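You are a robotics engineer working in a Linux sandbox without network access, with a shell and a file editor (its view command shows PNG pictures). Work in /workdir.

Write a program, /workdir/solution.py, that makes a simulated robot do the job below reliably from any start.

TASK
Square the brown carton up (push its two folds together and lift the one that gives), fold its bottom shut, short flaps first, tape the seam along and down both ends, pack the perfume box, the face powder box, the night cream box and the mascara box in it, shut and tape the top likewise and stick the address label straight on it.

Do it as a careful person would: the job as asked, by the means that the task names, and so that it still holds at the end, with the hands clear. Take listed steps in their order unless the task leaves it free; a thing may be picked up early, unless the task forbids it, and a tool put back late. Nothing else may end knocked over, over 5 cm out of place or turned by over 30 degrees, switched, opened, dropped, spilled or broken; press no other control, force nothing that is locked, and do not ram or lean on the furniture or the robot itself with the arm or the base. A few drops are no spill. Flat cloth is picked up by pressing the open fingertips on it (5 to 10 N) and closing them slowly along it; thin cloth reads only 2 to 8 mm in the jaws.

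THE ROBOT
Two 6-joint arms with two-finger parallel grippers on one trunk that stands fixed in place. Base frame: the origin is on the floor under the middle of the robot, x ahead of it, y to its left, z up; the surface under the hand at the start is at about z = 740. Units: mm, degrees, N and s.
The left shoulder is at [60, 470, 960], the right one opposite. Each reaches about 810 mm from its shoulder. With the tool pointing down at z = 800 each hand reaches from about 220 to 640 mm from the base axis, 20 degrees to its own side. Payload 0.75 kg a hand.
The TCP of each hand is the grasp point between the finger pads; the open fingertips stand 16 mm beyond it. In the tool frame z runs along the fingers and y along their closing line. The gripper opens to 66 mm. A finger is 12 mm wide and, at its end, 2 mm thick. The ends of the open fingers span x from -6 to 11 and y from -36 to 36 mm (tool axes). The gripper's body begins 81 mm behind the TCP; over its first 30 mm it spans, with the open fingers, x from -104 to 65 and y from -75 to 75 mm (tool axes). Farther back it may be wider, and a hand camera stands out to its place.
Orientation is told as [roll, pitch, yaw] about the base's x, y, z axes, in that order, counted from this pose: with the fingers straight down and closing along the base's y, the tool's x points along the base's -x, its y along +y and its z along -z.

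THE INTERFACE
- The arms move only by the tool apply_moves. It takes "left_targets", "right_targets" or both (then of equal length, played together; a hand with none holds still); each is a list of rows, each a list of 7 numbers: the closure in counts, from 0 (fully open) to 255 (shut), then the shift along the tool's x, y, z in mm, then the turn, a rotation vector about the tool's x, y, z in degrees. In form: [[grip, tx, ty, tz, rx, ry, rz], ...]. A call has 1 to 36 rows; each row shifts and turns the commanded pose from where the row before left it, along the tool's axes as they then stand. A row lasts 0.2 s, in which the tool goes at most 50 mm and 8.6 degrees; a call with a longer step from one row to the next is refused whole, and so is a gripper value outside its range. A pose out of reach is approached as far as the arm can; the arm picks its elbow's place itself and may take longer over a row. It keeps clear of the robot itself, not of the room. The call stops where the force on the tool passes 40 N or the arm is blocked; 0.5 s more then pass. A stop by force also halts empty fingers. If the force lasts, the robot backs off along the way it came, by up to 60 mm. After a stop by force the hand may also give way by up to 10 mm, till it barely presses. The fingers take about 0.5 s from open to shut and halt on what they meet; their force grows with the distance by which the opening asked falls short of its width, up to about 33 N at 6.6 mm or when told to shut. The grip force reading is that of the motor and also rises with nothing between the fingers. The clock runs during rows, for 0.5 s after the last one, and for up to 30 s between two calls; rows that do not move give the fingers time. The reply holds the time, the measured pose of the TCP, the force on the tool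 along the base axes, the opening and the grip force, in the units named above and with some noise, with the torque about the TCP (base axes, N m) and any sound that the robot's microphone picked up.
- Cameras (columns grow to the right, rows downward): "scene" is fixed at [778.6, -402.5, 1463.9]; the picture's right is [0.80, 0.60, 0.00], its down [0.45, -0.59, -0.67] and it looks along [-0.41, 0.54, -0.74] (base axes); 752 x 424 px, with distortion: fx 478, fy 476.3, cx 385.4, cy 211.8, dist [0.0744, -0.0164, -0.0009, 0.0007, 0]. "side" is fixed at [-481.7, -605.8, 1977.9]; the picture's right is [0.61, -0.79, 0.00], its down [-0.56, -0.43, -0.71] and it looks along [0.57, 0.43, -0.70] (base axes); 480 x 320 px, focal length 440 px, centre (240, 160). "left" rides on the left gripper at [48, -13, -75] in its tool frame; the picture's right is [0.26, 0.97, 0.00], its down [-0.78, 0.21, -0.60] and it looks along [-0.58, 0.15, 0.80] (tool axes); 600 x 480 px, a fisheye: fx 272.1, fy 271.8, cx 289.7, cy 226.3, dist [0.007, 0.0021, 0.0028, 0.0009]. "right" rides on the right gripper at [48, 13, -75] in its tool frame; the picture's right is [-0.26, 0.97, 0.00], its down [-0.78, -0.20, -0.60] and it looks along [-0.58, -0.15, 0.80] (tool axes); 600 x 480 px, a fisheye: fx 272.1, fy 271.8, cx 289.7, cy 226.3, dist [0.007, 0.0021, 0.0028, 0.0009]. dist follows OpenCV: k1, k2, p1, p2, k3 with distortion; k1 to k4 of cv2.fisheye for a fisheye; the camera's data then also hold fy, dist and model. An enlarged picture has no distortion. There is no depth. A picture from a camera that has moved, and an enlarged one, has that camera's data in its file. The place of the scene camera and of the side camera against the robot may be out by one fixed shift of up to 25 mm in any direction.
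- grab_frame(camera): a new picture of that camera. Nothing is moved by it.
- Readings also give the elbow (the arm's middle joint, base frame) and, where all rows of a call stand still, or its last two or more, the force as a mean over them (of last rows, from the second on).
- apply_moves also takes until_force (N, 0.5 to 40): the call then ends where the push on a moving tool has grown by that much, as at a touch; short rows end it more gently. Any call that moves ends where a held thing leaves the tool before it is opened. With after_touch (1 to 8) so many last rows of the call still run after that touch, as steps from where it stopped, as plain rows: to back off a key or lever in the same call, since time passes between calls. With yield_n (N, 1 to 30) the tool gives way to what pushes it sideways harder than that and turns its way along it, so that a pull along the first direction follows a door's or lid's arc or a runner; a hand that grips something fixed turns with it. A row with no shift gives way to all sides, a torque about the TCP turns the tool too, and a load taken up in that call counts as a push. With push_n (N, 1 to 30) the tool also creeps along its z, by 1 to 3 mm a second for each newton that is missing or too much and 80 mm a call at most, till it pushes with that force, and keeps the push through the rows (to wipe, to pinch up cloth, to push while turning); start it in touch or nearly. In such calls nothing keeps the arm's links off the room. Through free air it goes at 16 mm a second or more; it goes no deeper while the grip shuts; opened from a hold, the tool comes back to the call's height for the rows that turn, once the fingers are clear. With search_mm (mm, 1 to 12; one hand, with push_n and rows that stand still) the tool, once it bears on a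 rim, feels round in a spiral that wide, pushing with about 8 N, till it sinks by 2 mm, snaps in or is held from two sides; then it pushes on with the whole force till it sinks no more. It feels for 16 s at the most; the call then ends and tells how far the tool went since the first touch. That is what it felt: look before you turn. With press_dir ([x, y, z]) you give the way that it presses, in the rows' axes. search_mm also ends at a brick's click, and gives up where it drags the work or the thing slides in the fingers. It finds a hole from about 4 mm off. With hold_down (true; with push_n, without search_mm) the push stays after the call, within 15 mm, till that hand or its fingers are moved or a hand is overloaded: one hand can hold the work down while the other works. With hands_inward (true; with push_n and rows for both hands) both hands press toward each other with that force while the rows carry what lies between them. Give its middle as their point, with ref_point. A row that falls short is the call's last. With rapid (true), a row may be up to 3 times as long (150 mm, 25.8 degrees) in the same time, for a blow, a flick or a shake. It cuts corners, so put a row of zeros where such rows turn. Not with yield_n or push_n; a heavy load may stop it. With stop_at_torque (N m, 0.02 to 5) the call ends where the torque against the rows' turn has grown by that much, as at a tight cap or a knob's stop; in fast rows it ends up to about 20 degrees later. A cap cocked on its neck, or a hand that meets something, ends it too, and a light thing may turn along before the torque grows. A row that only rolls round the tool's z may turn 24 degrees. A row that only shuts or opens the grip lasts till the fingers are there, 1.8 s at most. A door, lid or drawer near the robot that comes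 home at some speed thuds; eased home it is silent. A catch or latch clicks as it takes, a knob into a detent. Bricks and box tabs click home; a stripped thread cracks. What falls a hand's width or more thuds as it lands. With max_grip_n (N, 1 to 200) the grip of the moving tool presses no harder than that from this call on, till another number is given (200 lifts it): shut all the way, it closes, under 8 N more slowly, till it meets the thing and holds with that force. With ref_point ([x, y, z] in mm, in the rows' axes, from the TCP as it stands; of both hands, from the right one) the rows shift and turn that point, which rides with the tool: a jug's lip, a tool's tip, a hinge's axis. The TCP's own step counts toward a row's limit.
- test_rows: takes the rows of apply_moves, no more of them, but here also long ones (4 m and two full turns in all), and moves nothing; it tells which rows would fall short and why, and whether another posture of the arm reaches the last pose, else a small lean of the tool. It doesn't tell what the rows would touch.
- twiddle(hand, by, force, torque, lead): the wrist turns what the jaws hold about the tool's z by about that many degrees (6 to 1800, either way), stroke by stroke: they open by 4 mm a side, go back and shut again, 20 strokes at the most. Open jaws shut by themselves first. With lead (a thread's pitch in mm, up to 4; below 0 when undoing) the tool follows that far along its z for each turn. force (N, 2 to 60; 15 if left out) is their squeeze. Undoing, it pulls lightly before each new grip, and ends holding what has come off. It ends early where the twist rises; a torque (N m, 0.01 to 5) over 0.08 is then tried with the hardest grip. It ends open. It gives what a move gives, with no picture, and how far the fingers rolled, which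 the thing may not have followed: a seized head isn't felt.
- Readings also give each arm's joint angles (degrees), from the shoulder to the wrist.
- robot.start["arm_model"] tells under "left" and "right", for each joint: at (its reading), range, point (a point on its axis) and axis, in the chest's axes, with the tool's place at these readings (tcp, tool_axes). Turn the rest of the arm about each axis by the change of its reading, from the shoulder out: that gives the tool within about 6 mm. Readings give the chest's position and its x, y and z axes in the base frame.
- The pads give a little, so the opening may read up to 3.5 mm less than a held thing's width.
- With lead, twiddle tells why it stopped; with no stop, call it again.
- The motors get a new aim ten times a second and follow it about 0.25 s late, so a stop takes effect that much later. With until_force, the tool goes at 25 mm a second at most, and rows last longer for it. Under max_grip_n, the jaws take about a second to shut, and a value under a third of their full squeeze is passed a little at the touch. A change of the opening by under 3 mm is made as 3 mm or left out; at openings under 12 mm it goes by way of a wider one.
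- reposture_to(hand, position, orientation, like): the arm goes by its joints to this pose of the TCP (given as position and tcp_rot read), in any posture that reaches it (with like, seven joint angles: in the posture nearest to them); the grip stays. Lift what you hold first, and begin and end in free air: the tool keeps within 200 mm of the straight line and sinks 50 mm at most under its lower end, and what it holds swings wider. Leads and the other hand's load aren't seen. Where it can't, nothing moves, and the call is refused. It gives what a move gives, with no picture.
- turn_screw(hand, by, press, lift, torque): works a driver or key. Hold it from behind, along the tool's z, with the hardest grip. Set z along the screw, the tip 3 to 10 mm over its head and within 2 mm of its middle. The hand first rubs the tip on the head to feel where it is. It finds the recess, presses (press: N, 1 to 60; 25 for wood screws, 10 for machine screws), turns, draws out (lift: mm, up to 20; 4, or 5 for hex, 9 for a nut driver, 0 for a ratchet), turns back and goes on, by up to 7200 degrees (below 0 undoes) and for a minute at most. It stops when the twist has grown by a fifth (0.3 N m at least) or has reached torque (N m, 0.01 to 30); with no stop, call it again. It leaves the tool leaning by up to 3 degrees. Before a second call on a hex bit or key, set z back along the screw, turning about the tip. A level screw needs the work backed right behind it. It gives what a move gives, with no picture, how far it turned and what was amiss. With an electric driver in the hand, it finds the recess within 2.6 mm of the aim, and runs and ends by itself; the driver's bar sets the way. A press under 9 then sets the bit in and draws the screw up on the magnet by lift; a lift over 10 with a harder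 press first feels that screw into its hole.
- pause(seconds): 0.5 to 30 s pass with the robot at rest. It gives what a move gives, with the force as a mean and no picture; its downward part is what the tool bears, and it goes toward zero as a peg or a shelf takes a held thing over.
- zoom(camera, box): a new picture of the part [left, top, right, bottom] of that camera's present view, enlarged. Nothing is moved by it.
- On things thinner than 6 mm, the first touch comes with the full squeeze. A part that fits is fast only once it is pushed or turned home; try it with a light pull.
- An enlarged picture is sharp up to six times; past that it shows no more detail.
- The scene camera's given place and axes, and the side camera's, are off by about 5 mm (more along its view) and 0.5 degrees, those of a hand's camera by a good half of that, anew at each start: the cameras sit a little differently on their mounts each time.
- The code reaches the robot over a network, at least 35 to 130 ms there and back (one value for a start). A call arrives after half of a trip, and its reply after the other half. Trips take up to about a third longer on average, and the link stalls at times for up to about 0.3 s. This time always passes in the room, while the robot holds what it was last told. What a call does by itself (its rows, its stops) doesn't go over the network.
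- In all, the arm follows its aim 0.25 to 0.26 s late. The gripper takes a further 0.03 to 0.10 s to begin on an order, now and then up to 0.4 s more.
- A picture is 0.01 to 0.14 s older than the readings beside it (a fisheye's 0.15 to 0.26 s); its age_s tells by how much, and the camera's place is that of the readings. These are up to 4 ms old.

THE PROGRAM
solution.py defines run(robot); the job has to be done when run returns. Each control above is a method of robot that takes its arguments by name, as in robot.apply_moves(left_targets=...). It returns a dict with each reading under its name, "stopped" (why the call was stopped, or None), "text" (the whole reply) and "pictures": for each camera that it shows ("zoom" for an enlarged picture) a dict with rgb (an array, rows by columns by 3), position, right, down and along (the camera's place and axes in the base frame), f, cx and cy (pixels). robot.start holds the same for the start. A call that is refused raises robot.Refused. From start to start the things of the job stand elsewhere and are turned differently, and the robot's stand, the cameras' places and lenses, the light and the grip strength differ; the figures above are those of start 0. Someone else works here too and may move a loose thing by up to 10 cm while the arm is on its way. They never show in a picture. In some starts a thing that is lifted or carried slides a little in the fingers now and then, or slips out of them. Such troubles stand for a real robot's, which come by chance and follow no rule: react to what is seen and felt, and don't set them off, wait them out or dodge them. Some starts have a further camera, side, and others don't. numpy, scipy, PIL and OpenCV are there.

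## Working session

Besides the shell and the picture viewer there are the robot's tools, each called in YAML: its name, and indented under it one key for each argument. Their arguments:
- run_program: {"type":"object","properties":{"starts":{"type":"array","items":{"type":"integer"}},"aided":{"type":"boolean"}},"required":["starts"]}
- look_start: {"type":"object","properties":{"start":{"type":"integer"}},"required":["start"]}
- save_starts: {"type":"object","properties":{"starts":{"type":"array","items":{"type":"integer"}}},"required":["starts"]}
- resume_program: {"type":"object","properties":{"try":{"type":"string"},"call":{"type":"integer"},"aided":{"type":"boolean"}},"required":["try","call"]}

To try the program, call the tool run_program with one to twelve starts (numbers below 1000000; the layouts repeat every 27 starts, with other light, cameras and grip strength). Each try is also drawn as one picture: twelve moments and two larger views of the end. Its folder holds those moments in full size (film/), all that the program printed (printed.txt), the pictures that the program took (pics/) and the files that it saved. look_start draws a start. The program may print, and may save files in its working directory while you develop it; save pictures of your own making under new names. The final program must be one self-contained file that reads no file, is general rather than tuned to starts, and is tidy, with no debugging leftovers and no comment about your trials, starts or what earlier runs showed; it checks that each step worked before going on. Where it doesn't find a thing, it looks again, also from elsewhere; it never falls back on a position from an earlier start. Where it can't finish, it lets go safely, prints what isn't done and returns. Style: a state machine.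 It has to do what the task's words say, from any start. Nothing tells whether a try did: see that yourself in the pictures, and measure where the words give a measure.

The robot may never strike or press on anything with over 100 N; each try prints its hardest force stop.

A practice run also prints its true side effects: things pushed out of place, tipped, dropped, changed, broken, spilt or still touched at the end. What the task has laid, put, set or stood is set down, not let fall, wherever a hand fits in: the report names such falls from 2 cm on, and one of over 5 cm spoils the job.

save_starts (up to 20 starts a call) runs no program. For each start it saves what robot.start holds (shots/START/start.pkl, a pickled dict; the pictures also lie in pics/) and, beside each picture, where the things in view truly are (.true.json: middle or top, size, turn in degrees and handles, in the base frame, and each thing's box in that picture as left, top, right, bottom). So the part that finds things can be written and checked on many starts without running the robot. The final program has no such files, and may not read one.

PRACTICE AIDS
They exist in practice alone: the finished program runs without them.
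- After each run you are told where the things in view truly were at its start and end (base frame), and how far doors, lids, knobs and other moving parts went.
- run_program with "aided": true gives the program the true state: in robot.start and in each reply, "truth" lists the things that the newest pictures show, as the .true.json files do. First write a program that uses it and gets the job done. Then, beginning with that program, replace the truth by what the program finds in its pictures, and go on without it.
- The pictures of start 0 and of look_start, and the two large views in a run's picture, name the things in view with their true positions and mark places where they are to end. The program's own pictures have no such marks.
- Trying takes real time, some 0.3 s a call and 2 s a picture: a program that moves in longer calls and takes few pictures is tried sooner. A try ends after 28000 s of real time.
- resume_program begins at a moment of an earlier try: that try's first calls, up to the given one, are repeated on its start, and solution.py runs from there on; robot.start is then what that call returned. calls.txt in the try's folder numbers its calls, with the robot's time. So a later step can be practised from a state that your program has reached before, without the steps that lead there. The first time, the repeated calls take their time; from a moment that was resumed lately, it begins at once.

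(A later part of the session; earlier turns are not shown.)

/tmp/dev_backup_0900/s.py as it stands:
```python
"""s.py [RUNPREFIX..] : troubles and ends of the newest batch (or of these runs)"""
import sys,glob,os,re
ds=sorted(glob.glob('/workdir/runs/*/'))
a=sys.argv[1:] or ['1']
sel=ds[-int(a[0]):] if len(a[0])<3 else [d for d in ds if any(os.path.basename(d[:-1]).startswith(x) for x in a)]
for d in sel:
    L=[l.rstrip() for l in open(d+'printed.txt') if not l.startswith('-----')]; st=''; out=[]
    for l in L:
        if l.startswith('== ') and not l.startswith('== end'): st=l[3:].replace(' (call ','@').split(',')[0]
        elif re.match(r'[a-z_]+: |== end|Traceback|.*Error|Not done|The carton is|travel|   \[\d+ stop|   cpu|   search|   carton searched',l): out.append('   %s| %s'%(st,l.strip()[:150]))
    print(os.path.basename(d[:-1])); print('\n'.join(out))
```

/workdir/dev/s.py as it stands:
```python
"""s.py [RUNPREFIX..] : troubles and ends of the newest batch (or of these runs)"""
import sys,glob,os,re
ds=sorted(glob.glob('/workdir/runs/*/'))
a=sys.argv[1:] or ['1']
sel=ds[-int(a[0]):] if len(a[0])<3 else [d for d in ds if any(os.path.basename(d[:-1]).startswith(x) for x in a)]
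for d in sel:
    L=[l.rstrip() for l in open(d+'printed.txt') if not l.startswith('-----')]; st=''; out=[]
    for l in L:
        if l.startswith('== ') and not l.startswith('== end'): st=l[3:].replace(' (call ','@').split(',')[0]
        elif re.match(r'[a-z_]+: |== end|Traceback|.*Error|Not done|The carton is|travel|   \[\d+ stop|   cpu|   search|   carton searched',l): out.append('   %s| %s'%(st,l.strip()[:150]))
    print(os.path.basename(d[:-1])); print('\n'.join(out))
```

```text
----------------------------------------------------------------------------------------------------------------------------------------------------------------------------------------------------------------------------------------------------------------------------------------------------------------------------------------------------------------------------------------------------------------------------------------------------------------------------------------------------------------------------------------------------------------------------------------------------------------------------------------------------------------------------------------------------------------------------------------------------------------------------------------------------------------------------------------------------------------------------------------------------------------------------------------------------------------------------------------------------------------------------------------------------------------------------------------------------------------------------------------------------------------------------------------------------------------------------------------------------------------------------------------------------------------------------------------------------------------------------------------------------------------------------------------------------------------------------------------------------------------------------------------------------------------------------------------------------------------------------------------------------------------------------------------------------------------------------------------------------------------------------------------------------------------------------------------------------------------------------------------------------------------------------------------------------------------------------------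--------------------------------------------------------------------------------------------------------------------------------------------------------------------------------------------------

start 56: the program ran to its end; ended at 2237 s after 1351 calls; force stops 0; side effects: none; picture: runs/118_start56/film.png
truly, at the start (base frame, mm): perfume box middle [342.0, 317.0, 757.0], turned 47.0 degrees; brown carton inside top [395.0, 132.0, 813.0], turned -100.0 degrees; face powder box middle [624.0, -58.0, 752.0], turned 172.0 degrees; night cream box middle [564.0, 313.0, 758.0], turned 47.0 degrees; mascara box middle [396.0, -236.0, 751.0], turned 101.0 degrees; address label middle [538.0, -244.0, 815.0], turned -85.0 degrees; brown carton left bottom flap middle [363.0, 168.0, 748.0], turned to 0.0 degrees (shut 90.0, open 0.0); brown carton front bottom flap middle [354.0, 139.0, 742.0], turned to 0.0 degrees (shut 90.0, open 0.0); brown carton left wall middle [440.0, 154.0, 748.0], turned to 2.0 degrees (shut 90.0, open 0.0); brown carton back bottom flap middle [330.0, 1.0, 751.0], turned to 0.0 degrees (shut 90.0, open 0.0); brown carton right bottom flap middle [328.0, -29.0, 744.0], turned to -0.0 degrees (shut 90.0, open 0.0); brown carton back wall middle [410.0, -13.0, 751.0], turned to 178.0 degrees (shut 90.0, open 0.0); brown carton right wall middle [404.0, -43.0, 744.0], turned to 2.0 degrees (shut 90.0, open 0.0); brown carton left top flap middle [516.0, 141.0, 748.0], turned to 0.0 degrees (shut 90.0, open 0.0); brown carton front top flap middle [514.0, 110.0, 742.0], turned to 0.0 degrees (shut 90.0, open 0.0); brown carton right top flap middle [481.0, -56.0, 744.0], turned to -0.0 degrees (shut 90.0, open 0.0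)
truly, at the end (base frame, mm): brown carton middle [350.0, 181.0, 787.0], turned 24.0 degrees; address label middle [392.0, 83.0, 835.0], turned -66.0 degrees; purple sponge pack middle [355.0, -360.0, 785.0], turned -90.0 degrees; hook rack sign middle [395.0, -575.0, 766.0], turned -90.0 degrees; pink sponge pack middle [455.0, -360.0, 785.0], turned -90.0 degrees; red tape gun middle [511.0, 472.0, 769.0], turned 11.0 degrees; notched bar middle [330.0, -575.0, 749.0], turned -90.0 degrees; orange sponge pack middle [555.0, -360.0, 785.0], turned -90.0 degrees; hook rack base middle [515.0, -575.0, 751.0], turned -90.0 degrees; brown carton front top flap middle [364.0, 149.0, 833.0], turned to 90.1 degrees (shut 90.0, open 0.0); brown carton right top flap middle [440.0, 142.0, 829.0], turned to 89.9 degrees (shut 90.0, open 0.0)
truly, parts that move: brown carton left bottom flap turns from 90 (shut) to 0 (open) degrees: 0 at the start, 0 to 94.9 on the way, 89.7 at the end; brown carton front bottom flap turns from 90 (shut) to 0 (open) degrees: 0 at the start, -1.5 to 90.3 on the way, 90 at the end; brown carton left wall turns from 90 (shut) to 0 (open) degrees: 2 at the start, 2 to 135 on the way, 89.4 at the end; brown carton back bottom flap turns from 90 (shut) to 0 (open) degrees: 0 at the start, -1.5 to 90.3 on the way, 90 at the end; brown carton right bottom flap turns from 90 (shut) to 0 (open) degrees: -0 at the start, -0.7 to 101 on the way, 89.7 at the end; brown carton back wall turns from 90 (shut) to 0 (open) degrees: 178 at the start, 45 to 178 on the way, 90.6 at the end; brown carton right wall turns from 90 (shut) to 0 (open) degrees: 2 at the start, 2 to 135 on the way, 89.4 at the end; brown carton left top flap turns from 90 (shut)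 to 0 (open) degrees: 0 at the start, 0 to 101 on the way, 89.9 at the end
2. 45. 62. 14. 80. 62.] 184
== press_label (call 1322, 2188 s)
== check_label (call 1333, 2201 s)
   label on lid [-1.9 -0.7  0.7] 0.99
  L end w 6.4 ('in tool', array([ 84.9, 550.9, 284.1]), 'on carton', array([ -7.5, -32. ,  47.6]), 'yaw -89.6', 'tilt', 0, [60.0, 40.0, 0.0], [835.0, 835.0]) dev [-2.  1.  1.] [4.2 0.  1.2]
== finish (call 1350, 2236 s)
== end at done (call 1351, 2237 s) 0 to do
------------------------------------------------------------------------------------------------------------------------------------------------------------------------------------------------------------------------------------------------------------------------------------------------------------------------------------------------------------------------------------------------------------------------------------------------------------------------------------------------------------------------------------------------------------------------------------------------------------------------------------------------------------------------------------------------------------------------------------------------------------------------------------------------------------------------------------------------------------------------------------------------------------------------------------------------------------------------------------------------------------------------------------------------------------------------------------------------------------------------------------------------------------------------------------------------------------------------------------------------------------------------------------------------------------------------------------------------------------------------------------------------------------------------------------------------------------------------------------------------------------------------------------------------------------------------------------------------------------------------------------------------------------------------------------------------------------------------------------------------------------------------------------------------------------------------------------------------------------------------------------------------------------------------------------------------------------------------------------------------------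------------------------------------------------------------------------------------------------------------------------------------------------------------------------------

start 57: the program ran to its end; ended at 2294 s after 1393 calls; force stops 0; side effects: none; picture: runs/118_start57/film.png
truly, at the start (base frame, mm): brown carton middle [338.0, 114.0, 742.0], turned -90.0 degrees; perfume box middle [330.0, 335.0, 757.0], turned 33.0 degrees; brown carton inside top [299.0, 114.0, 813.0], turned -90.0 degrees; face powder box middle [339.0, -241.0, 752.0], turned 61.0 degrees; night cream box middle [463.0, 367.0, 758.0], turned -73.0 degrees; mascara box middle [582.0, -60.0, 751.0], turned -133.0 degrees; address label middle [416.0, -238.0, 815.0], turned -77.0 degrees; brown carton left wall middle [338.0, 144.0, 748.0], turned to 2.0 degrees (shut 90.0, open 0.0); brown carton left top flap middle [416.0, 144.0, 748.0], turned to 0.0 degrees (shut 90.0, open 0.0); brown carton left bottom flap middle [261.0, 144.0, 748.0], turned to 0.0 degrees (shut 90.0, open 0.0); brown carton front top flap middle [420.0, 114.0, 742.0], turned to 0.0 degrees (shut 90.0, open 0.0); brown carton front bottom flap middle [257.0, 114.0, 742.0], turned to 0.0 degrees (shut 90.0, open 0.0); brown carton back bottom flap middle [257.0, -26.0, 751.0], turned to 0.0 degrees (shut 90.0, open 0.0); brown carton back wall middle [339.0, -26.0, 751.0], turned to 178.0 degrees (shut 90.0, open 0.0); brown carton right bottom flap middle [261.0, -56.0, 744.0], turned to -0.0 degrees (shut 90.0, open 0.0); brown carton right wall middle [339.0, -56.0, 744.0], turned to 2.0 degrees (shut 90.0, open 0.0)
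truly, at the end (base frame, mm): brown carton middle [344.0, 166.0, 787.0], turned 22.0 degrees; address label middle [416.0, -238.0, 815.0], turned -77.0 degrees; pink sponge pack middle [405.0, -360.0, 785.0], turned -90.0 degrees; hook rack sign middle [345.0, -575.0, 766.0], turned -90.0 degrees; purple sponge pack middle [305.0, -360.0, 785.0], turned -90.0 degrees; red tape gun middle [504.0, 486.0, 769.0], turned 9.0 degrees; orange sponge pack middle [505.0, -360.0, 785.0], turned -90.0 degrees; hook rack base middle [465.0, -575.0, 751.0], turned -90.0 degrees; notched bar middle [280.0, -575.0, 749.0], turned -90.0 degrees; label feeder middle [477.0, -224.0, 777.0], turned -77.0 degrees; brown carton front top flap middle [358.0, 133.0, 833.0], turned to 90.2 degrees (shut 90.0, open 0.0)
truly, parts that move: brown carton left wall turns from 90 (shut) to 0 (open) degrees: 2 at the start, 2 to 135 on the way, 89.6 at the end; brown carton left top flap turns from 90 (shut) to 0 (open) degrees: 0 at the start, -0.2 to 96.5 on the way, 89.9 at the end; brown carton left bottom flap turns from 90 (shut) to 0 (open) degrees: 0 at the start, 0 to 94 on the way, 89.7 at the end; brown carton front top flap turns from 90 (shut) to 0 (open) degrees: 0 at the start, -84.8 to 90.3 on the way, 90.2 at the end; brown carton front bottom flap turns from 90 (shut) to 0 (open) degrees: 0 at the start, -1.5 to 90.3 on the way, 90 at the end; brown carton back bottom flap turns from 90 (shut) to 0 (open) degrees: 0 at the start, -1.5 to 90.3 on the way, 90 at the end; brown carton back wall turns from 90 (shut) to 0 (open) degrees: 178 at the start, 45 to 178 on the way, 90.4 at the end; brown carton right bottom flap turns from 90 (shut) to 0 (open) degrees: -0 at the start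, -1.6 to 94.9 on the way, 89.7 at the end
7.] 38
== check_tape (call 1368, 2243 s)
   carton [374.  102.1  22.   90.6  89.4  90.   88.3  90. ] 0.95 [0.3 0.2 0.2 0.3 1.5 3.  1.3 3. ]
  true-seen [-385.1   45.2 -787.4] [  0.   0. -22.] ft=90
   tape 13 14 13 15 62 64 67 71 71 71 75 72 73 75 74 85 36 1 0 17
check_tape: the tape does not run all the way
  T  [0. 0. 0.] hd 0.0 up 1.00 ft=90 snap
== end at back_off (call 1393, 2294 s) 2 to do
--------------------------------------------------------------------------------------------------------------------------------------------------------------------------------------------------------------------------------------------------------------------------------------------------------------------------------------------------------------------------------------------------------------------------------------------------------------------------------------------------------------------------------------------------------------------------------------------------------------------------------------------------------------------------------------------------------------------------------------------------------------------------------------------------------------------------------------------------------------------------------------------------------------------------------------------------------------------------------------------------------------------------------------------------------------------------------------------------------------------------------------------------------------------------------------------------------------------------------------------------------------------------------------------------------------------------------------------------------------------------------------------------------------------------------------------------------------------------------------------------------------------------------------------------------------------------------------------------------------------------------------------------------------------------------------------------------------------------------------------------------------------------------------------------------------------------------------------------------------------------------------------------------------------------------------------------------------------------------------------------------------------------------------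----------------------------------------------------------------------------------------------------------------------------------------------

start 59: the program ran to its end; ended at 1157 s after 560 calls; force stops 0; side effects: pc carton back bottom is still touched; pc carton front bottom is still touched; pc gun is still touched; picture: runs/118_start59/film.png
truly, at the start (base frame, mm): brown carton middle [338.0, 12.0, 742.0], turned -67.0 degrees; perfume box middle [298.0, 293.0, 757.0], turned 179.0 degrees; brown carton inside top [301.0, -4.0, 813.0], turned -67.0 degrees; face powder box middle [318.0, -303.0, 752.0], turned 164.0 degrees; night cream box middle [384.0, 250.0, 758.0], turned 120.0 degrees; mascara box middle [550.0, 5.0, 751.0], turned -106.0 degrees; address label middle [456.0, -315.0, 815.0], turned -64.0 degrees; brown carton left top flap middle [398.0, 69.0, 748.0], turned to 0.0 degrees (shut 90.0, open 0.0); brown carton left wall middle [326.0, 39.0, 748.0], turned to 2.0 degrees (shut 90.0, open 0.0); brown carton front top flap middle [413.0, 43.0, 742.0], turned to 0.0 degrees (shut 90.0, open 0.0); brown carton back bottom flap middle [316.0, -149.0, 751.0], turned to 0.0 degrees (shut 90.0, open 0.0); brown carton back wall middle [391.0, -118.0, 751.0], turned to 178.0 degrees (shut 90.0, open 0.0); brown carton right bottom flap middle [331.0, -175.0, 744.0], turned to -0.0 degrees (shut 90.0, open 0.0); brown carton right wall middle [403.0, -146.0, 744.0], turned to 2.0 degrees (shut 90.0, open 0.0); brown carton left bottom flap middle [255.0, 10.0, 748.0], turned to 0.0 degrees (shut 90.0, open 0.0); brown carton back top flap middle [467.0, -86.0, 751.0], turned to 0.0 degrees (shut 90.0, open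 0.0)
truly, at the end (base frame, mm): brown carton middle [338.0, 195.0, 856.0], turned -150.0 degrees; perfume box middle [306.0, 498.0, 757.0], turned -85.0 degrees; brown carton inside top [373.0, 133.0, 896.0], turned -150.0 degrees; face powder box middle [351.0, 348.0, 752.0], turned 157.0 degrees; night cream box middle [382.0, 556.0, 758.0], turned 154.0 degrees; mascara box middle [577.0, 318.0, 751.0], turned -66.0 degrees; address label middle [456.0, -315.0, 815.0], turned -64.0 degrees; brown carton left bottom flap middle [430.0, 165.0, 898.0], turned to 90.0 degrees (shut 90.0, open 0.0); brown carton back bottom flap middle [390.0, 101.0, 902.0], turned to 90.3 degrees (shut 90.0, open 0.0); brown carton front bottom flap middle [355.0, 164.0, 902.0], turned to 90.3 degrees (shut 90.0, open 0.0); red tape gun middle [358.0, 359.0, 1082.0], turned -175.0 degrees; brown carton left wall middle [461.0, 183.0, 856.0], turned to 89.4 degrees (shut 90.0, open 0.0); brown carton back wall middle [408.0, 70.0, 856.0], turned to 90.6 degrees (shut 90.0, open 0.0); brown carton right bottom flap middle [315.0, 99.0, 898.0], turned to 90.0 degrees (shut 90.0, open 0.0); brown carton right wall middle [284.0, 82.0, 856.0], turned to 89.4 degrees (shut 90.0, open 0.0); brown carton left top flap middle [461.0, 183.0, 779.0], turned to -0.0 degrees (shut 90.0, open 0.0)
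truly, parts that move: brown carton left top flap turns from 90 (shut) to 0 (open) degrees: 0 at the start, 0 to 0 on the way, -0 at the end; brown carton left wall turns from 90 (shut) to 0 (open) degrees: 2 at the start, 2 to 135 on the way, 89.4 at the end; brown carton front top flap turns from 90 (shut) to 0 (open) degrees: 0 at the start, -0.1 to 1.7 on the way, -0.1 at the end; brown carton back bottom flap turns from 90 (shut) to 0 (open) degrees: 0 at the start, -1.7 to 90.3 on the way, 90.3 at the end; brown carton back wall turns from 90 (shut) to 0 (open) degrees: 178 at the start, 45 to 178 on the way, 90.6 at the end; brown carton right bottom flap turns from 90 (shut) to 0 (open) degrees: -0 at the start, -0.6 to 104.6 on the way, 90 at the end; brown carton right wall turns from 90 (shut) to 0 (open) degrees: 2 at the start, 2 to 135 on the way, 89.4 at the end; brown carton left bottom flap turns from 90 (shut) to 0 (open) degrees: 0 at the start, -0.3 to 92.6 on the way, 90 at the end
00.] [  7.  27. 118.   0.  36.  13.] 9
== take_gun (call 543, 1132 s)
   enter left 0 [  7.  11. 115.   0.  54.  13.] [-14.   2. 118.  86.  97. 100.] 12
   gun [ 0.2 -2.2  0.1] 0.98
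== start_tape (call 558, 1156 s)
start_tape: the left arm has no posture for its way
  T  [373. 133. 856.] hd 29.6 up -1.00 bb=90 bw=91 fb=90 lb=90 lt=0 lw=89 rb=90 rw=89
== end at back_off (call 560, 1157 s) 7 to do
------------------------------------------------------------------------------------------------------------------------------------------------------------------------------------------------------------------------------------------------------------------------------------------------------------------------------------------------------------------------------------------------------------------------------------------------------------------------------------------------------------------------------------------------------------------------------------------------------------------------------------------------------------------------------------------------------------------------------------------------------------------------------------------------------------------------------------------------------------------------------------------------------------------------------------------------------------------------------------------------------------------------------------------------------------------------------------------------------------------------------------------------------------------------------------------------------------------------------------------------------------------------------------------------------------------------------------------------------------------------------------------------------------------------------------------------------------------------------------------------------------------------------------------------------------------------------------------------------------------------------------------------------------------------------------------------------------------------------------------------------------------------------------------------------------------------------------------------------------------------------------------------------------------------------------------------------------------------------------------------------------------------------------------------------------------------------------------------------------------------------------------------------------------------------------

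start 77: the program ran to its end; ended at 1943 s after 1104 calls; force stops 0; side effects: none; picture: runs/118_start77/film.png
truly, at the start (base frame, mm): perfume box middle [291.0, 291.0, 757.0], turned 5.0 degrees; brown carton inside top [357.0, 144.0, 813.0], turned -93.0 degrees; face powder box middle [469.0, -153.0, 752.0], turned 93.0 degrees; night cream box middle [382.0, 387.0, 758.0], turned 132.0 degrees; mascara box middle [659.0, 105.0, 751.0], turned -132.0 degrees; address label middle [537.0, -133.0, 815.0], turned -103.0 degrees; brown carton back bottom flap middle [308.0, 6.0, 751.0], turned to 0.0 degrees (shut 90.0, open 0.0); brown carton right bottom flap middle [310.0, -24.0, 744.0], turned to -0.0 degrees (shut 90.0, open 0.0); brown carton back wall middle [389.0, 2.0, 751.0], turned to 178.0 degrees (shut 90.0, open 0.0); brown carton right wall middle [388.0, -28.0, 744.0], turned to 2.0 degrees (shut 90.0, open 0.0); brown carton left bottom flap middle [320.0, 176.0, 748.0], turned to 0.0 degrees (shut 90.0, open 0.0); brown carton left wall middle [398.0, 172.0, 748.0], turned to 2.0 degrees (shut 90.0, open 0.0); brown carton front bottom flap middle [315.0, 146.0, 742.0], turned to 0.0 degrees (shut 90.0, open 0.0); brown carton left top flap middle [475.0, 168.0, 748.0], turned to 0.0 degrees (shut 90.0, open 0.0); brown carton back top flap middle [470.0, -2.0, 751.0], turned to 0.0 degrees (shut 90.0, open 0.0); brown carton right top flap middle [465.0, -32.0, 744.0], turned to -0.0 degrees (shut 90.0, open 0.0)
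truly, at the end (base frame, mm): brown carton middle [356.0, 169.0, 787.0], turned 21.0 degrees; address label middle [394.0, 69.0, 835.0], turned -69.0 degrees; hook rack sign middle [395.0, -525.0, 766.0], turned -90.0 degrees; notched bar middle [330.0, -525.0, 749.0], turned -90.0 degrees; purple sponge pack middle [355.0, -310.0, 785.0], turned -90.0 degrees; pink sponge pack middle [455.0, -310.0, 785.0], turned -90.0 degrees; hook rack base middle [515.0, -525.0, 751.0], turned -90.0 degrees; red tape gun middle [566.0, 519.0, 769.0], turned 7.0 degrees; orange sponge pack middle [555.0, -310.0, 785.0], turned -90.0 degrees; saddle hook middle [406.0, -725.0, 771.0], turned -90.0 degrees; brown carton front top flap middle [369.0, 136.0, 833.0], turned to 90.1 degrees (shut 90.0, open 0.0)
truly, parts that move: brown carton back bottom flap turns from 90 (shut) to 0 (open) degrees: 0 at the start, -2 to 90.3 on the way, 90 at the end; brown carton right bottom flap turns from 90 (shut) to 0 (open) degrees: -0 at the start, -0.1 to 95.3 on the way, 89.7 at the end; brown carton back wall turns from 90 (shut) to 0 (open) degrees: 178 at the start, 45 to 178 on the way, 91.4 at the end; brown carton right wall turns from 90 (shut) to 0 (open) degrees: 2 at the start, 2 to 135 on the way, 88.6 at the end; brown carton left bottom flap turns from 90 (shut) to 0 (open) degrees: 0 at the start, 0 to 93.9 on the way, 89.7 at the end; brown carton left wall turns from 90 (shut) to 0 (open) degrees: 2 at the start, 2 to 135 on the way, 88.6 at the end; brown carton front bottom flap turns from 90 (shut) to 0 (open) degrees: 0 at the start, -1.5 to 90.3 on the way, 90 at the end; brown carton left top flap turns from 90 (shut) to 0 (open) degrees: 0 at the start, 0 to 99.2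 on the way, 89.9 at the end
158
== press_label (call 1077, 1893 s)
== check_label (call 1089, 1908 s)
   route right 371
   label on lid [-1.3 -0.9 -0.1] 0.99
  L end w 6.4 ('in tool', array([ 82.1, 542.4, 279.3]), 'on carton', array([ -2.8, -36.3,  47.6]), 'yaw -89.9', 'tilt', 0, [60.0, 40.0, 0.0], [835.0, 835.0]) dev [-4. -2.  1.] [3.9 0.  1.2] snap
== finish (call 1103, 1942 s)
== end at done (call 1104, 1943 s) 0 to do
----------------------------------------------------------------------------------------------------------------------------------------------------------------------------------------------------------------------------------------------------------------------------------------------------------------------------------------------------------------------------------------------------------------------------------------------------------------------------------------------------------------------------------------------------------------------------------------------------------------------------------------------------------------------------------------------------------------------------------------------------------------------------------------------------------------------------------------------------------------------------------------------------------------------------------------------------------------------------------------------------------------------------------------------------------------------------------------------------------------------------------------------------------------------------------------------------------------------------------------------------------------------------------------------------------------------------------------------------------------------------------------------------------------------------------------------------------------------------------------------------------------------------------------------------------------------------------------------------------------------------------------------------------------------------------------------------------------------------------------------------------------------------------------------------------------------------------------------------------------------------------------------------------------------------------------------------------------------------------------------------------------------------------------------------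--------------------------------------------------------------------------------------------------------------------------------

start 79: the program ran to its end; ended at 1649 s after 898 calls; force stops 1, the hardest at 40 N; side effects: pc carton front bottom is still touched; pc gun is still touched; picture: runs/118_start79/film.png
truly, at the start (base frame, mm): brown carton middle [395.0, 105.0, 742.0], turned -90.0 degrees; perfume box middle [305.0, 270.0, 757.0], turned -90.0 degrees; brown carton inside top [355.0, 105.0, 813.0], turned -90.0 degrees; face powder box middle [548.0, -7.0, 752.0], turned 174.0 degrees; night cream box middle [411.0, 296.0, 758.0], turned 25.0 degrees; mascara box middle [359.0, -289.0, 751.0], turned -42.0 degrees; address label middle [513.0, -240.0, 815.0], turned -90.0 degrees; red tape gun middle [423.0, 410.0, 769.0], turned 0.0 degrees; brown carton left top flap middle [472.0, 135.0, 748.0], turned to 0.0 degrees (shut 90.0, open 0.0); brown carton left wall middle [395.0, 135.0, 748.0], turned to 2.0 degrees (shut 90.0, open 0.0); brown carton front top flap middle [476.0, 105.0, 742.0], turned to 0.0 degrees (shut 90.0, open 0.0); brown carton right bottom flap middle [318.0, -65.0, 744.0], turned to -0.0 degrees (shut 90.0, open 0.0); brown carton back bottom flap middle [314.0, -35.0, 751.0], turned to 0.0 degrees (shut 90.0, open 0.0); brown carton left bottom flap middle [318.0, 135.0, 748.0], turned to 0.0 degrees (shut 90.0, open 0.0); brown carton right wall middle [395.0, -65.0, 744.0], turned to 2.0 degrees (shut 90.0, open 0.0); brown carton back wall middle [395.0, -35.0, 751.0], turned to 178.0 degrees (shut 90.0, open 0.0)
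truly, at the end (base frame, mm): brown carton middle [378.0, 181.0, 856.0], turned -150.0 degrees; perfume box middle [291.0, 316.0, 757.0], turned -83.0 degrees; brown carton inside top [413.0, 119.0, 896.0], turned -150.0 degrees; face powder box middle [425.0, 543.0, 752.0], turned -78.0 degrees; night cream box middle [338.0, 541.0, 758.0], turned 105.0 degrees; mascara box middle [530.0, 529.0, 751.0], turned 57.0 degrees; address label middle [513.0, -240.0, 815.0], turned -90.0 degrees; brown carton back bottom flap middle [429.0, 86.0, 902.0], turned to 89.7 degrees (shut 90.0, open 0.0); brown carton front bottom flap middle [395.0, 150.0, 902.0], turned to 89.8 degrees (shut 90.0, open 0.0); brown carton left bottom flap middle [469.0, 151.0, 898.0], turned to 89.7 degrees (shut 90.0, open 0.0); red tape gun middle [290.0, 50.0, 1054.0], turned -161.0 degrees; brown carton right bottom flap middle [355.0, 84.0, 898.0], turned to 89.7 degrees (shut 90.0, open 0.0); brown carton back wall middle [447.0, 55.0, 856.0], turned to 91.2 degrees (shut 90.0, open 0.0); brown carton left wall middle [501.0, 169.0, 856.0], turned to 88.8 degrees (shut 90.0, open 0.0); brown carton right wall middle [324.0, 67.0, 856.0], turned to 88.8 degrees (shut 90.0, open 0.0); brown carton back top flap middle [447.0, 55.0, 775.0], turned to -0.4 degrees (shut 90.0, open 0.0)
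truly, parts that move: brown carton left top flap turns from 90 (shut) to 0 (open) degrees: 0 at the start, 0 to 0 on the way, 0 at the end; brown carton left wall turns from 90 (shut) to 0 (open) degrees: 2 at the start, 2 to 135 on the way, 88.8 at the end; brown carton front top flap turns from 90 (shut) to 0 (open) degrees: 0 at the start, -0.8 to 1.6 on the way, 0.6 at the end; brown carton right bottom flap turns from 90 (shut) to 0 (open) degrees: -0 at the start, -0.7 to 97.9 on the way, 89.7 at the end; brown carton back bottom flap turns from 90 (shut) to 0 (open) degrees: 0 at the start, -2 to 90.3 on the way, 89.7 at the end; brown carton left bottom flap turns from 90 (shut) to 0 (open) degrees: 0 at the start, 0 to 95.7 on the way, 89.7 at the end; brown carton right wall turns from 90 (shut) to 0 (open) degrees: 2 at the start, 2 to 135 on the way, 88.8 at the end; brown carton back wall turns from 90 (shut) to 0 (open) degrees: 178 at the start, 45 to 178 on the way, 91.2 at the end
 -1.2 w 20.0 slip (-1 4 -15 0) 92
  G (-94 62 80 2 -4) seen (-80 6 57 82) true (-85 6 54 82) F -0.5 -1.8 w 20.0 slip (-1 4 -15 0) 92
  G (-82 62 80 2 -6) seen (-76 2 54 81) true (-80 1 51 81) F 0.9 -2.6 w 20.0 slip (-1 5 -16 0) 91
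start_tape: the tape has not caught
  T  [413. 118. 856.] hd 29.5 up -1.00 bb=90 bt=0 bw=91 fb=90 lb=90 lw=89 rb=90 rw=89
== end at back_off (call 898, 1649 s) 7 to do
------------------------------------------------------------------------------------------------------------------------------------------------------------------------------------------------------------------------------------------------------------------------------------------------------------------------------------------------------------------------------------------------------------------------------------------------------------------------------------------------------------------------------------------------------------------------------------------------------------------------------------------------------------------------------------------------------------------------------------------------------------------------------------------------------------------------------------------------------------------------------------------------------------------------------------------------------------------------------------------------------------------------------------------------------------------------------------------------------------------------------------------------------------------------------------------------------------------------------------------------------------------------------------------------------------------------------------------------------------------------------------------------------------------------------------------------------------------------------------------------------------------------------------------------------------------------------------------------------------------------------------------------------------------------------------------------------------------------------------------------------------------------------------------------------------------------------------------------------------------------------------------------------------------------------------------------------------------------------------------------------------------------------------------------------------------------------------------------------------------------------------------------------------------------------------

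start 39: the program ran to its end; ended at 1264 s after 630 calls; force stops 0; side effects: pc carton back bottom is still touched; pc carton front bottom is still touched; pc gun is still touched; picture: runs/118_start39/film.png
truly, at the start (base frame, mm): brown carton middle [395.0, 105.0, 742.0], turned -90.0 degrees; perfume box middle [305.0, 270.0, 757.0], turned -90.0 degrees; brown carton inside top [355.0, 105.0, 813.0], turned -90.0 degrees; face powder box middle [562.0, -62.0, 752.0], turned -126.0 degrees; night cream box middle [405.0, 298.0, 758.0], turned -77.0 degrees; mascara box middle [415.0, -295.0, 751.0], turned -61.0 degrees; address label middle [513.0, -240.0, 815.0], turned -90.0 degrees; brown carton left wall middle [395.0, 135.0, 748.0], turned to 2.0 degrees (shut 90.0, open 0.0); brown carton left bottom flap middle [318.0, 135.0, 748.0], turned to 0.0 degrees (shut 90.0, open 0.0); brown carton back bottom flap middle [314.0, -35.0, 751.0], turned to 0.0 degrees (shut 90.0, open 0.0); brown carton right bottom flap middle [318.0, -65.0, 744.0], turned to -0.0 degrees (shut 90.0, open 0.0); brown carton left top flap middle [472.0, 135.0, 748.0], turned to 0.0 degrees (shut 90.0, open 0.0); brown carton front bottom flap middle [314.0, 105.0, 742.0], turned to 0.0 degrees (shut 90.0, open 0.0); brown carton back wall middle [395.0, -35.0, 751.0], turned to 178.0 degrees (shut 90.0, open 0.0); brown carton front top flap middle [476.0, 105.0, 742.0], turned to 0.0 degrees (shut 90.0, open 0.0); brown carton back top flap middle [476.0, -35.0, 751.0], turned to 0.0 degrees (shut 90.0, open 0.0)
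truly, at the end (base frame, mm): brown carton middle [353.0, 164.0, 856.0], turned -151.0 degrees; perfume box middle [297.0, 314.0, 757.0], turned -84.0 degrees; brown carton inside top [388.0, 101.0, 896.0], turned -151.0 degrees; face powder box middle [435.0, 553.0, 752.0], turned 13.0 degrees; night cream box middle [347.0, 539.0, 758.0], turned -76.0 degrees; mascara box middle [538.0, 551.0, 751.0], turned 99.0 degrees; address label middle [513.0, -240.0, 815.0], turned -90.0 degrees; brown carton left bottom flap middle [446.0, 133.0, 898.0], turned to 90.0 degrees (shut 90.0, open 0.0); brown carton back bottom flap middle [405.0, 69.0, 902.0], turned to 90.3 degrees (shut 90.0, open 0.0); brown carton front bottom flap middle [371.0, 133.0, 902.0], turned to 90.3 degrees (shut 90.0, open 0.0); red tape gun middle [281.0, 41.0, 1055.0], turned -144.0 degrees; brown carton left wall middle [477.0, 150.0, 856.0], turned to 89.8 degrees (shut 90.0, open 0.0); brown carton back wall middle [422.0, 38.0, 856.0], turned to 90.2 degrees (shut 90.0, open 0.0); brown carton right bottom flap middle [330.0, 69.0, 898.0], turned to 90.0 degrees (shut 90.0, open 0.0); brown carton left top flap middle [477.0, 150.0, 779.0], turned to -0.0 degrees (shut 90.0, open 0.0); brown carton right wall middle [299.0, 51.0, 856.0], turned to 89.8 degrees (shut 90.0, open 0.0)
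truly, parts that move: brown carton left wall turns from 90 (shut) to 0 (open) degrees: 2 at the start, 2 to 135 on the way, 89.8 at the end; brown carton left bottom flap turns from 90 (shut) to 0 (open) degrees: 0 at the start, 0 to 93.2 on the way, 90 at the end; brown carton back bottom flap turns from 90 (shut) to 0 (open) degrees: 0 at the start, -1.6 to 90.3 on the way, 90.3 at the end; brown carton right bottom flap turns from 90 (shut) to 0 (open) degrees: -0 at the start, -0.7 to 98.3 on the way, 90 at the end; brown carton left top flap turns from 90 (shut) to 0 (open) degrees: 0 at the start, 0 to 0 on the way, -0 at the end; brown carton front bottom flap turns from 90 (shut) to 0 (open) degrees: 0 at the start, -1.5 to 90.3 on the way, 90.3 at the end; brown carton back wall turns from 90 (shut) to 0 (open) degrees: 178 at the start, 45 to 178 on the way, 90.2 at the end; brown carton front top flap turns from 90 (shut) to 0 (open) degrees: 0 at the start, -1.5 to 1.6 on the way, -1.5 at the end
 (0 5 -23 -3) 59
  G (-94 62 80 2 -4) seen (-93 3 59 80) true (-114 -4 52 74) F 1.6 -2.6 w 19.4 slip (0 6 -24 -3) 59 rip
  G (-82 62 80 2 -6) seen (-93 3 56 79) true (-117 -3 50 73) F 4.1 -3.2 w 19.7 slip (0 5 -23 -3) 57
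start_tape: the tape has not caught
  T  [388. 101. 856.] hd 28.9 up -1.00 bb=90 bw=90 fb=90 lb=90 lt=0 lw=90 rb=90 rw=90
   cpu 29
== end at back_off (call 630, 1264 s) 7 to do
------------------------------------------------------------------------------------------------------------------------------------------------------------------------------------------------------------------------------------------------------------------------------------------------------------------------------------------------------------------------------------------------------------------------------------------------------------------------------------------------------------------------------------------------------------------------------------------------------------------------------------------------------------------------------------------------------------------------------------------------------------------------------------------------------------------------------------------------------------------------------------------------------------------------------------------------------------------------------------------------------------------------------------------------------------------------------------------------------------------------------------------------------------------------------------------------------------------------------------------------------------------------------------------------------------------------------------------------------------------------------------------------------------------------------------------------------------------------------------------------------------------------------------------------------------------------------------------------------------------------------------------------------------------------------------------------------------------------------------------------------------------------------------------------------------------------------------------------------------------------------------------------------------------------------------------------------------------------------------------------------------------------------------------------------------------------------------------------------------------------------------------------------------------------------------
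```

```bash
cd /workdir; python3 dev/s.py 118 | cut -c1-200
```

```text
118_start27
   find_things@89| cpu 24
   put_gun_back@597| travel left it found no way there; nothing moved [  9.5  19.2  90.3 -43.6 -17.  -35.4] [-12.5   7.7 110.9  83.8 104.9 102.6]
   put_gun_back@597| travel left it found no way there; nothing moved [  8.8  18.4  91.6 -38.6 -13.  -33.8] [-12.5   7.7 110.9  83.8 104.9 102.6]
   put_gun_back@597| travel left it found no way there; nothing moved [  8.8  18.5  91.5 -39.7 -13.  -33.9] [-12.5   7.7 110.9  83.8 104.9 102.6]
   put_gun_back@597| put_gun_back: it found no way there; nothing moved
   put_gun_back@613| travel left it found no way there; nothing moved [  8.8  18.5  91.5 -39.8 -12.9 -33.9] [-12.4   7.7 111.   83.9 104.9 102.4]
   put_gun_back@613| travel left it found no way there; nothing moved [  8.8  18.5  91.6 -41.4 -13.2 -34. ] [-12.4   7.7 111.   83.9 104.9 102.4]
   put_gun_back@613| travel left it found no way there; nothing moved [  8.8  18.5  91.5 -41.8 -13.1 -34.1] [-12.4   7.7 111.   83.9 104.9 102.4]
   put_gun_back@613| put_gun_back: it found no way there; nothing moved
   put_gun_back@628| travel left it found no way there; nothing moved [  8.8  18.6  91.4 -42.3 -13.1 -34.7] [-12.4   7.7 111.   83.9 104.9 101.9]
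   put_gun_back@628| travel left it found no way there; nothing moved [  8.7  18.8  91.3 -43.2 -13.2 -34.8] [-12.4   7.7 111.   83.9 104.9 101.9]
   put_gun_back@628| travel left it found no way there; nothing moved [  8.6  19.1  91.3 -45.3 -13.9 -34. ] [-12.4   7.7 111.   83.9 104.9 101.9]
   put_gun_back@628| put_gun_back: it found no way there; nothing moved
   put_gun_back@643| travel left it found no way there; nothing moved [  8.6  19.3  91.1 -46.2 -13.7 -34.3] [-12.4   7.7 110.8  83.7 104.9 102.2]
   put_gun_back@643| travel left it found no way there; nothing moved [  8.6  19.4  91.1 -46.  -13.9 -35. ] [-12.4   7.7 110.8  83.7 104.9 102.2]
   put_gun_back@643| travel left it found no way there; nothing moved [  8.6  19.5  91.  -45.6 -13.9 -37.1] [-12.4   7.7 110.8  83.7 104.9 102.2]
   put_gun_back@643| put_gun_back: it found no way there; nothing moved
   put_gun_back@643| == end at back_off (call 656, 1129 s) 7 to do
118_start31
   find_things@85| cpu 26
   put_gun_back@574| travel left it found no way there; nothing moved [ 17.   12.2  92.5 -36.4 -12.  -30.7] [-5.6 -5.1 97.2 47.6 81.6 81.4]
   put_gun_back@574| travel left it found no way there; nothing moved [ 16.9  12.2  93.  -38.1 -11.7 -31.1] [-12.4   8.3 109.3  81.5 105.9 101.3]
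   put_gun_back@574| travel left it found no way there; nothing moved [ 16.9  12.2  93.2 -41.3 -11.6 -28.9] [-12.4   8.3 109.3  81.5 105.9 101.3]
   put_gun_back@574| put_gun_back: it found no way there; nothing moved
   put_gun_back@591| travel left it found no way there; nothing moved [ 17.   12.2  93.7 -41.3 -11.7 -30.2] [-12.4   8.3 109.3  81.5 105.9 101.3]
   put_gun_back@591| travel left it found no way there; nothing moved [ 16.9  12.2  93.7 -43.8 -11.7 -29.6] [-12.4   8.3 109.3  81.5 105.9 101.3]
   put_gun_back@591| travel left it found no way there; nothing moved [ 17.2  12.2  93.9 -45.9 -11.3 -29.1] [-12.4   8.3 109.3  81.5 105.9 101.3]
   put_gun_back@591| put_gun_back: it found no way there; nothing moved
   put_gun_back@606| travel left it found no way there; nothing moved [ 17.2  12.2  94.5 -43.6 -11.4 -32.3] [-12.4   8.3 109.3  81.5 105.9 101.3]
   put_gun_back@606| travel left it found no way there; nothing moved [ 17.2  12.2  94.5 -46.7 -11.4 -31. ] [-12.4   8.3 109.3  81.5 105.9 101.3]
   put_gun_back@606| travel left it found no way there; nothing moved [ 17.1  12.2  94.5 -47.3 -11.7 -31.2] [-12.4   8.3 109.3  81.5 105.9 101.3]
   put_gun_back@606| put_gun_back: it found no way there; nothing moved
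   put_gun_back@621| travel left it found no way there; nothing moved [ 17.3  12.2  94.7 -47.4 -11.7 -32.2] [-12.4   8.3 109.3  81.5 105.9 101.3]
   put_gun_back@621| travel left it found no way there; nothing moved [ 17.3  12.2  94.9 -49.3 -11.3 -32.5] [-12.4   8.3 109.3  81.5 105.9 101.3]
   finish@1236| == end at done (call 1237, 2064 s) 0 to do
118_start39
   find_things@87| cpu 26
   start_tape@447| start_tape: the left arm has no posture for its way
   start_tape@471| start_tape: no free way for the left arm
   start_tape@471| cpu 67
   start_tape@495| start_tape: the tape has not caught
   start_tape@495| cpu 65
   start_tape@582| start_tape: the tape has not caught
   start_tape@582| cpu 29
   start_tape@582| == end at back_off (call 630, 1264 s) 7 to do
118_start56
   find_things@87| cpu 22
   clear@88| clear: the perfume box is not in the left hand
   search_box@102| search perfume box [443. 328. 139.] 0.97 [438. 326. 138.] 0.61 [446. 318. 111.] 0.43 [434. 321. 102.] 0.62
   search_box@152| search face powder box [616. -88.   1.] 0.94 [ 615. -102.    0.] 0.64 [0. 0. 0.] 0.00 [0. 0. 0.] 0.00
   start_tape@1000| start_tape: the tape has not caught
   start_tape@1067| start_tape: the tape has not caught
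   finish@1350| == end at done (call 1351, 2237 s) 0 to do
118_start57
   find_things@90| cpu 25
   search_box@100| search mascara box [557. -86. 142.] 0.85 [556. -86. 141.] 0.98 [695.  73.  54.] 0.62 [694.  70.  53.] 0.68
   search_box@119| search mascara box [ 531. -117.  154.] 0.83 [ 530. -118.  153.] 0.90 [700. -89.  76.] 0.29 [671. -89.  91.] 0.74
   run_tape@991| [1061 stop: stopped in row 3 (left hand): the arm was blocked; the commanded pose ]
   run_tape@991| run_tape: stopped in row 3 (left hand): the arm was blocked; the commanded pose is now the measured one
   run_tape@991| cpu 17
   check_tape@1078| check_tape: the tape does not run all the way
   start_tape@1158| start_tape: the tape has not caught
   check_tape@1368| check_tape: the tape does not run all the way
   check_tape@1368| == end at back_off (call 1393, 2294 s) 2 to do
118_start59
   find_things@85| cpu 28
   clear@145| clear: the face powder box is not in the right hand
   search_box@160| search face powder box [ 373. -343.   73.] 0.97 [ 419. -418.  123.] 0.87 [ 424. -396.   67.] 0.50 [ 437. -420.   57.] 0.57
   start_tape@479| start_tape: no free way for the left arm
   start_tape@479| cpu 51
   start_tape@504| start_tape: no free way for the left arm
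   start_tape@504| cpu 49
   start_tape@531| start_tape: the left arm has no posture for its way
   start_tape@558| start_tape: the left arm has no posture for its way
   start_tape@558| == end at back_off (call 560, 1157 s) 7 to do
118_start77
   find_things@86| cpu 24
   finish@1103| == end at done (call 1104, 1943 s) 0 to do
118_start79
   find_things@86| cpu 26
   search_box@134| search face powder box [533.   0.  -1.] 0.98 [524.   0. 100.] 0.48 [533.   3.  89.] 0.80 [520.  -7.  85.] 0.75
   search_box@155| search face powder box [512. -10.  84.] 0.97 [513.   2.  -1.] 0.40 [491. -14.  38.] 0.15 [0. 0. 0.] 0.00
   start_tape@503| cpu 42
   put_gun_back@643| travel left it found no way there; nothing moved [ 12.6  11.5  95.5 -28.9 -12.3 -36. ] [ 13.4  -8.9 122.9  72.6  67.9  67.7]
   put_gun_back@643| travel left it found no way there; nothing moved [ 12.5  11.5  96.1 -28.4 -12.4 -37. ] [ -0.9  -2.9 110.3  69.7  84.6  59.6]
   put_gun_back@643| travel left it found no way there; nothing moved [ 12.5  11.5  96.8 -28.5 -11.4 -35.2] [ 11.2   1.4 107.9  11.5  29.1  30.3]
   put_gun_back@643| put_gun_back: it found no way there; nothing moved
   put_gun_back@659| travel left it found no way there; nothing moved [ 12.5  11.5  97.1 -28.6 -11.4 -35.9] [ -2.7   7.4 113.1  81.9  89.7  92.7]
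   put_gun_back@659| travel left it found no way there; nothing moved [ 12.4  11.4  97.3 -27.1 -11.9 -37.9] [ 15.5  -4.2 113.1  21.9  46.3  36. ]
   check_tape@679| check_tape: the tape does not run all the way
   take_gun@744| [752 stop: stopped in row 1 (left hand): the force on the tool passed its limit a]
   start_tape@758| start_tape: the tape has not caught
   start_tape@758| cpu 19
   put_gun_back@811| cpu 16
   start_tape@846| start_tape: the tape has not caught
   start_tape@846| == end at back_off (call 898, 1649 s) 7 to do
```

```bash
cd /workdir; ls dev; wc -l dev/core.py dev/p_*.py; cat dev/mk.sh; cat dev/std.txt
```

```text
c2.py
cal1.py
cal2.py
cal3.py
calib.py
core.py
core_old.py
cv.py
dbg.py
ed.py
exp1.txt
geo.py
harness.py
last.sh
layouts.py
lib0.py
m.py
mj.sh
mk.sh
mock.py
mockjob.py
off.py
offjob.py
ol.py
ov.py
p_1cam.py
p_2room.py
p_3see.py
p_4scout.py
p_5ways.py
p_5yplan.py
p_6job.py
pack1.py
plans.py
pr.sh
rp.sh
s.py
sl.sh
st.sh
std.txt
stubs.py
study1.py
sv.py
t.py
zs.sh
   411 dev/core.py
    62 dev/p_1cam.py
   194 dev/p_2room.py
   243 dev/p_3see.py
   283 dev/p_4scout.py
   288 dev/p_5ways.py
   176 dev/p_5yplan.py
   930 dev/p_6job.py
  2587 total
#!/bin/bash
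# mk.sh < experiment : builds solution.py from the parts, the harness and stdin
cd /workdir; cat dev/core.py $(ls dev/p_*.py 2>/dev/null) dev/harness.py - > solution.py; python3 -m py_compile solution.py
def before(j): j.troubles.clear()
def after(j):
    global END
    if j.troubles.total()>3: END=j.state
    if j.state=='back_off': tell()
```

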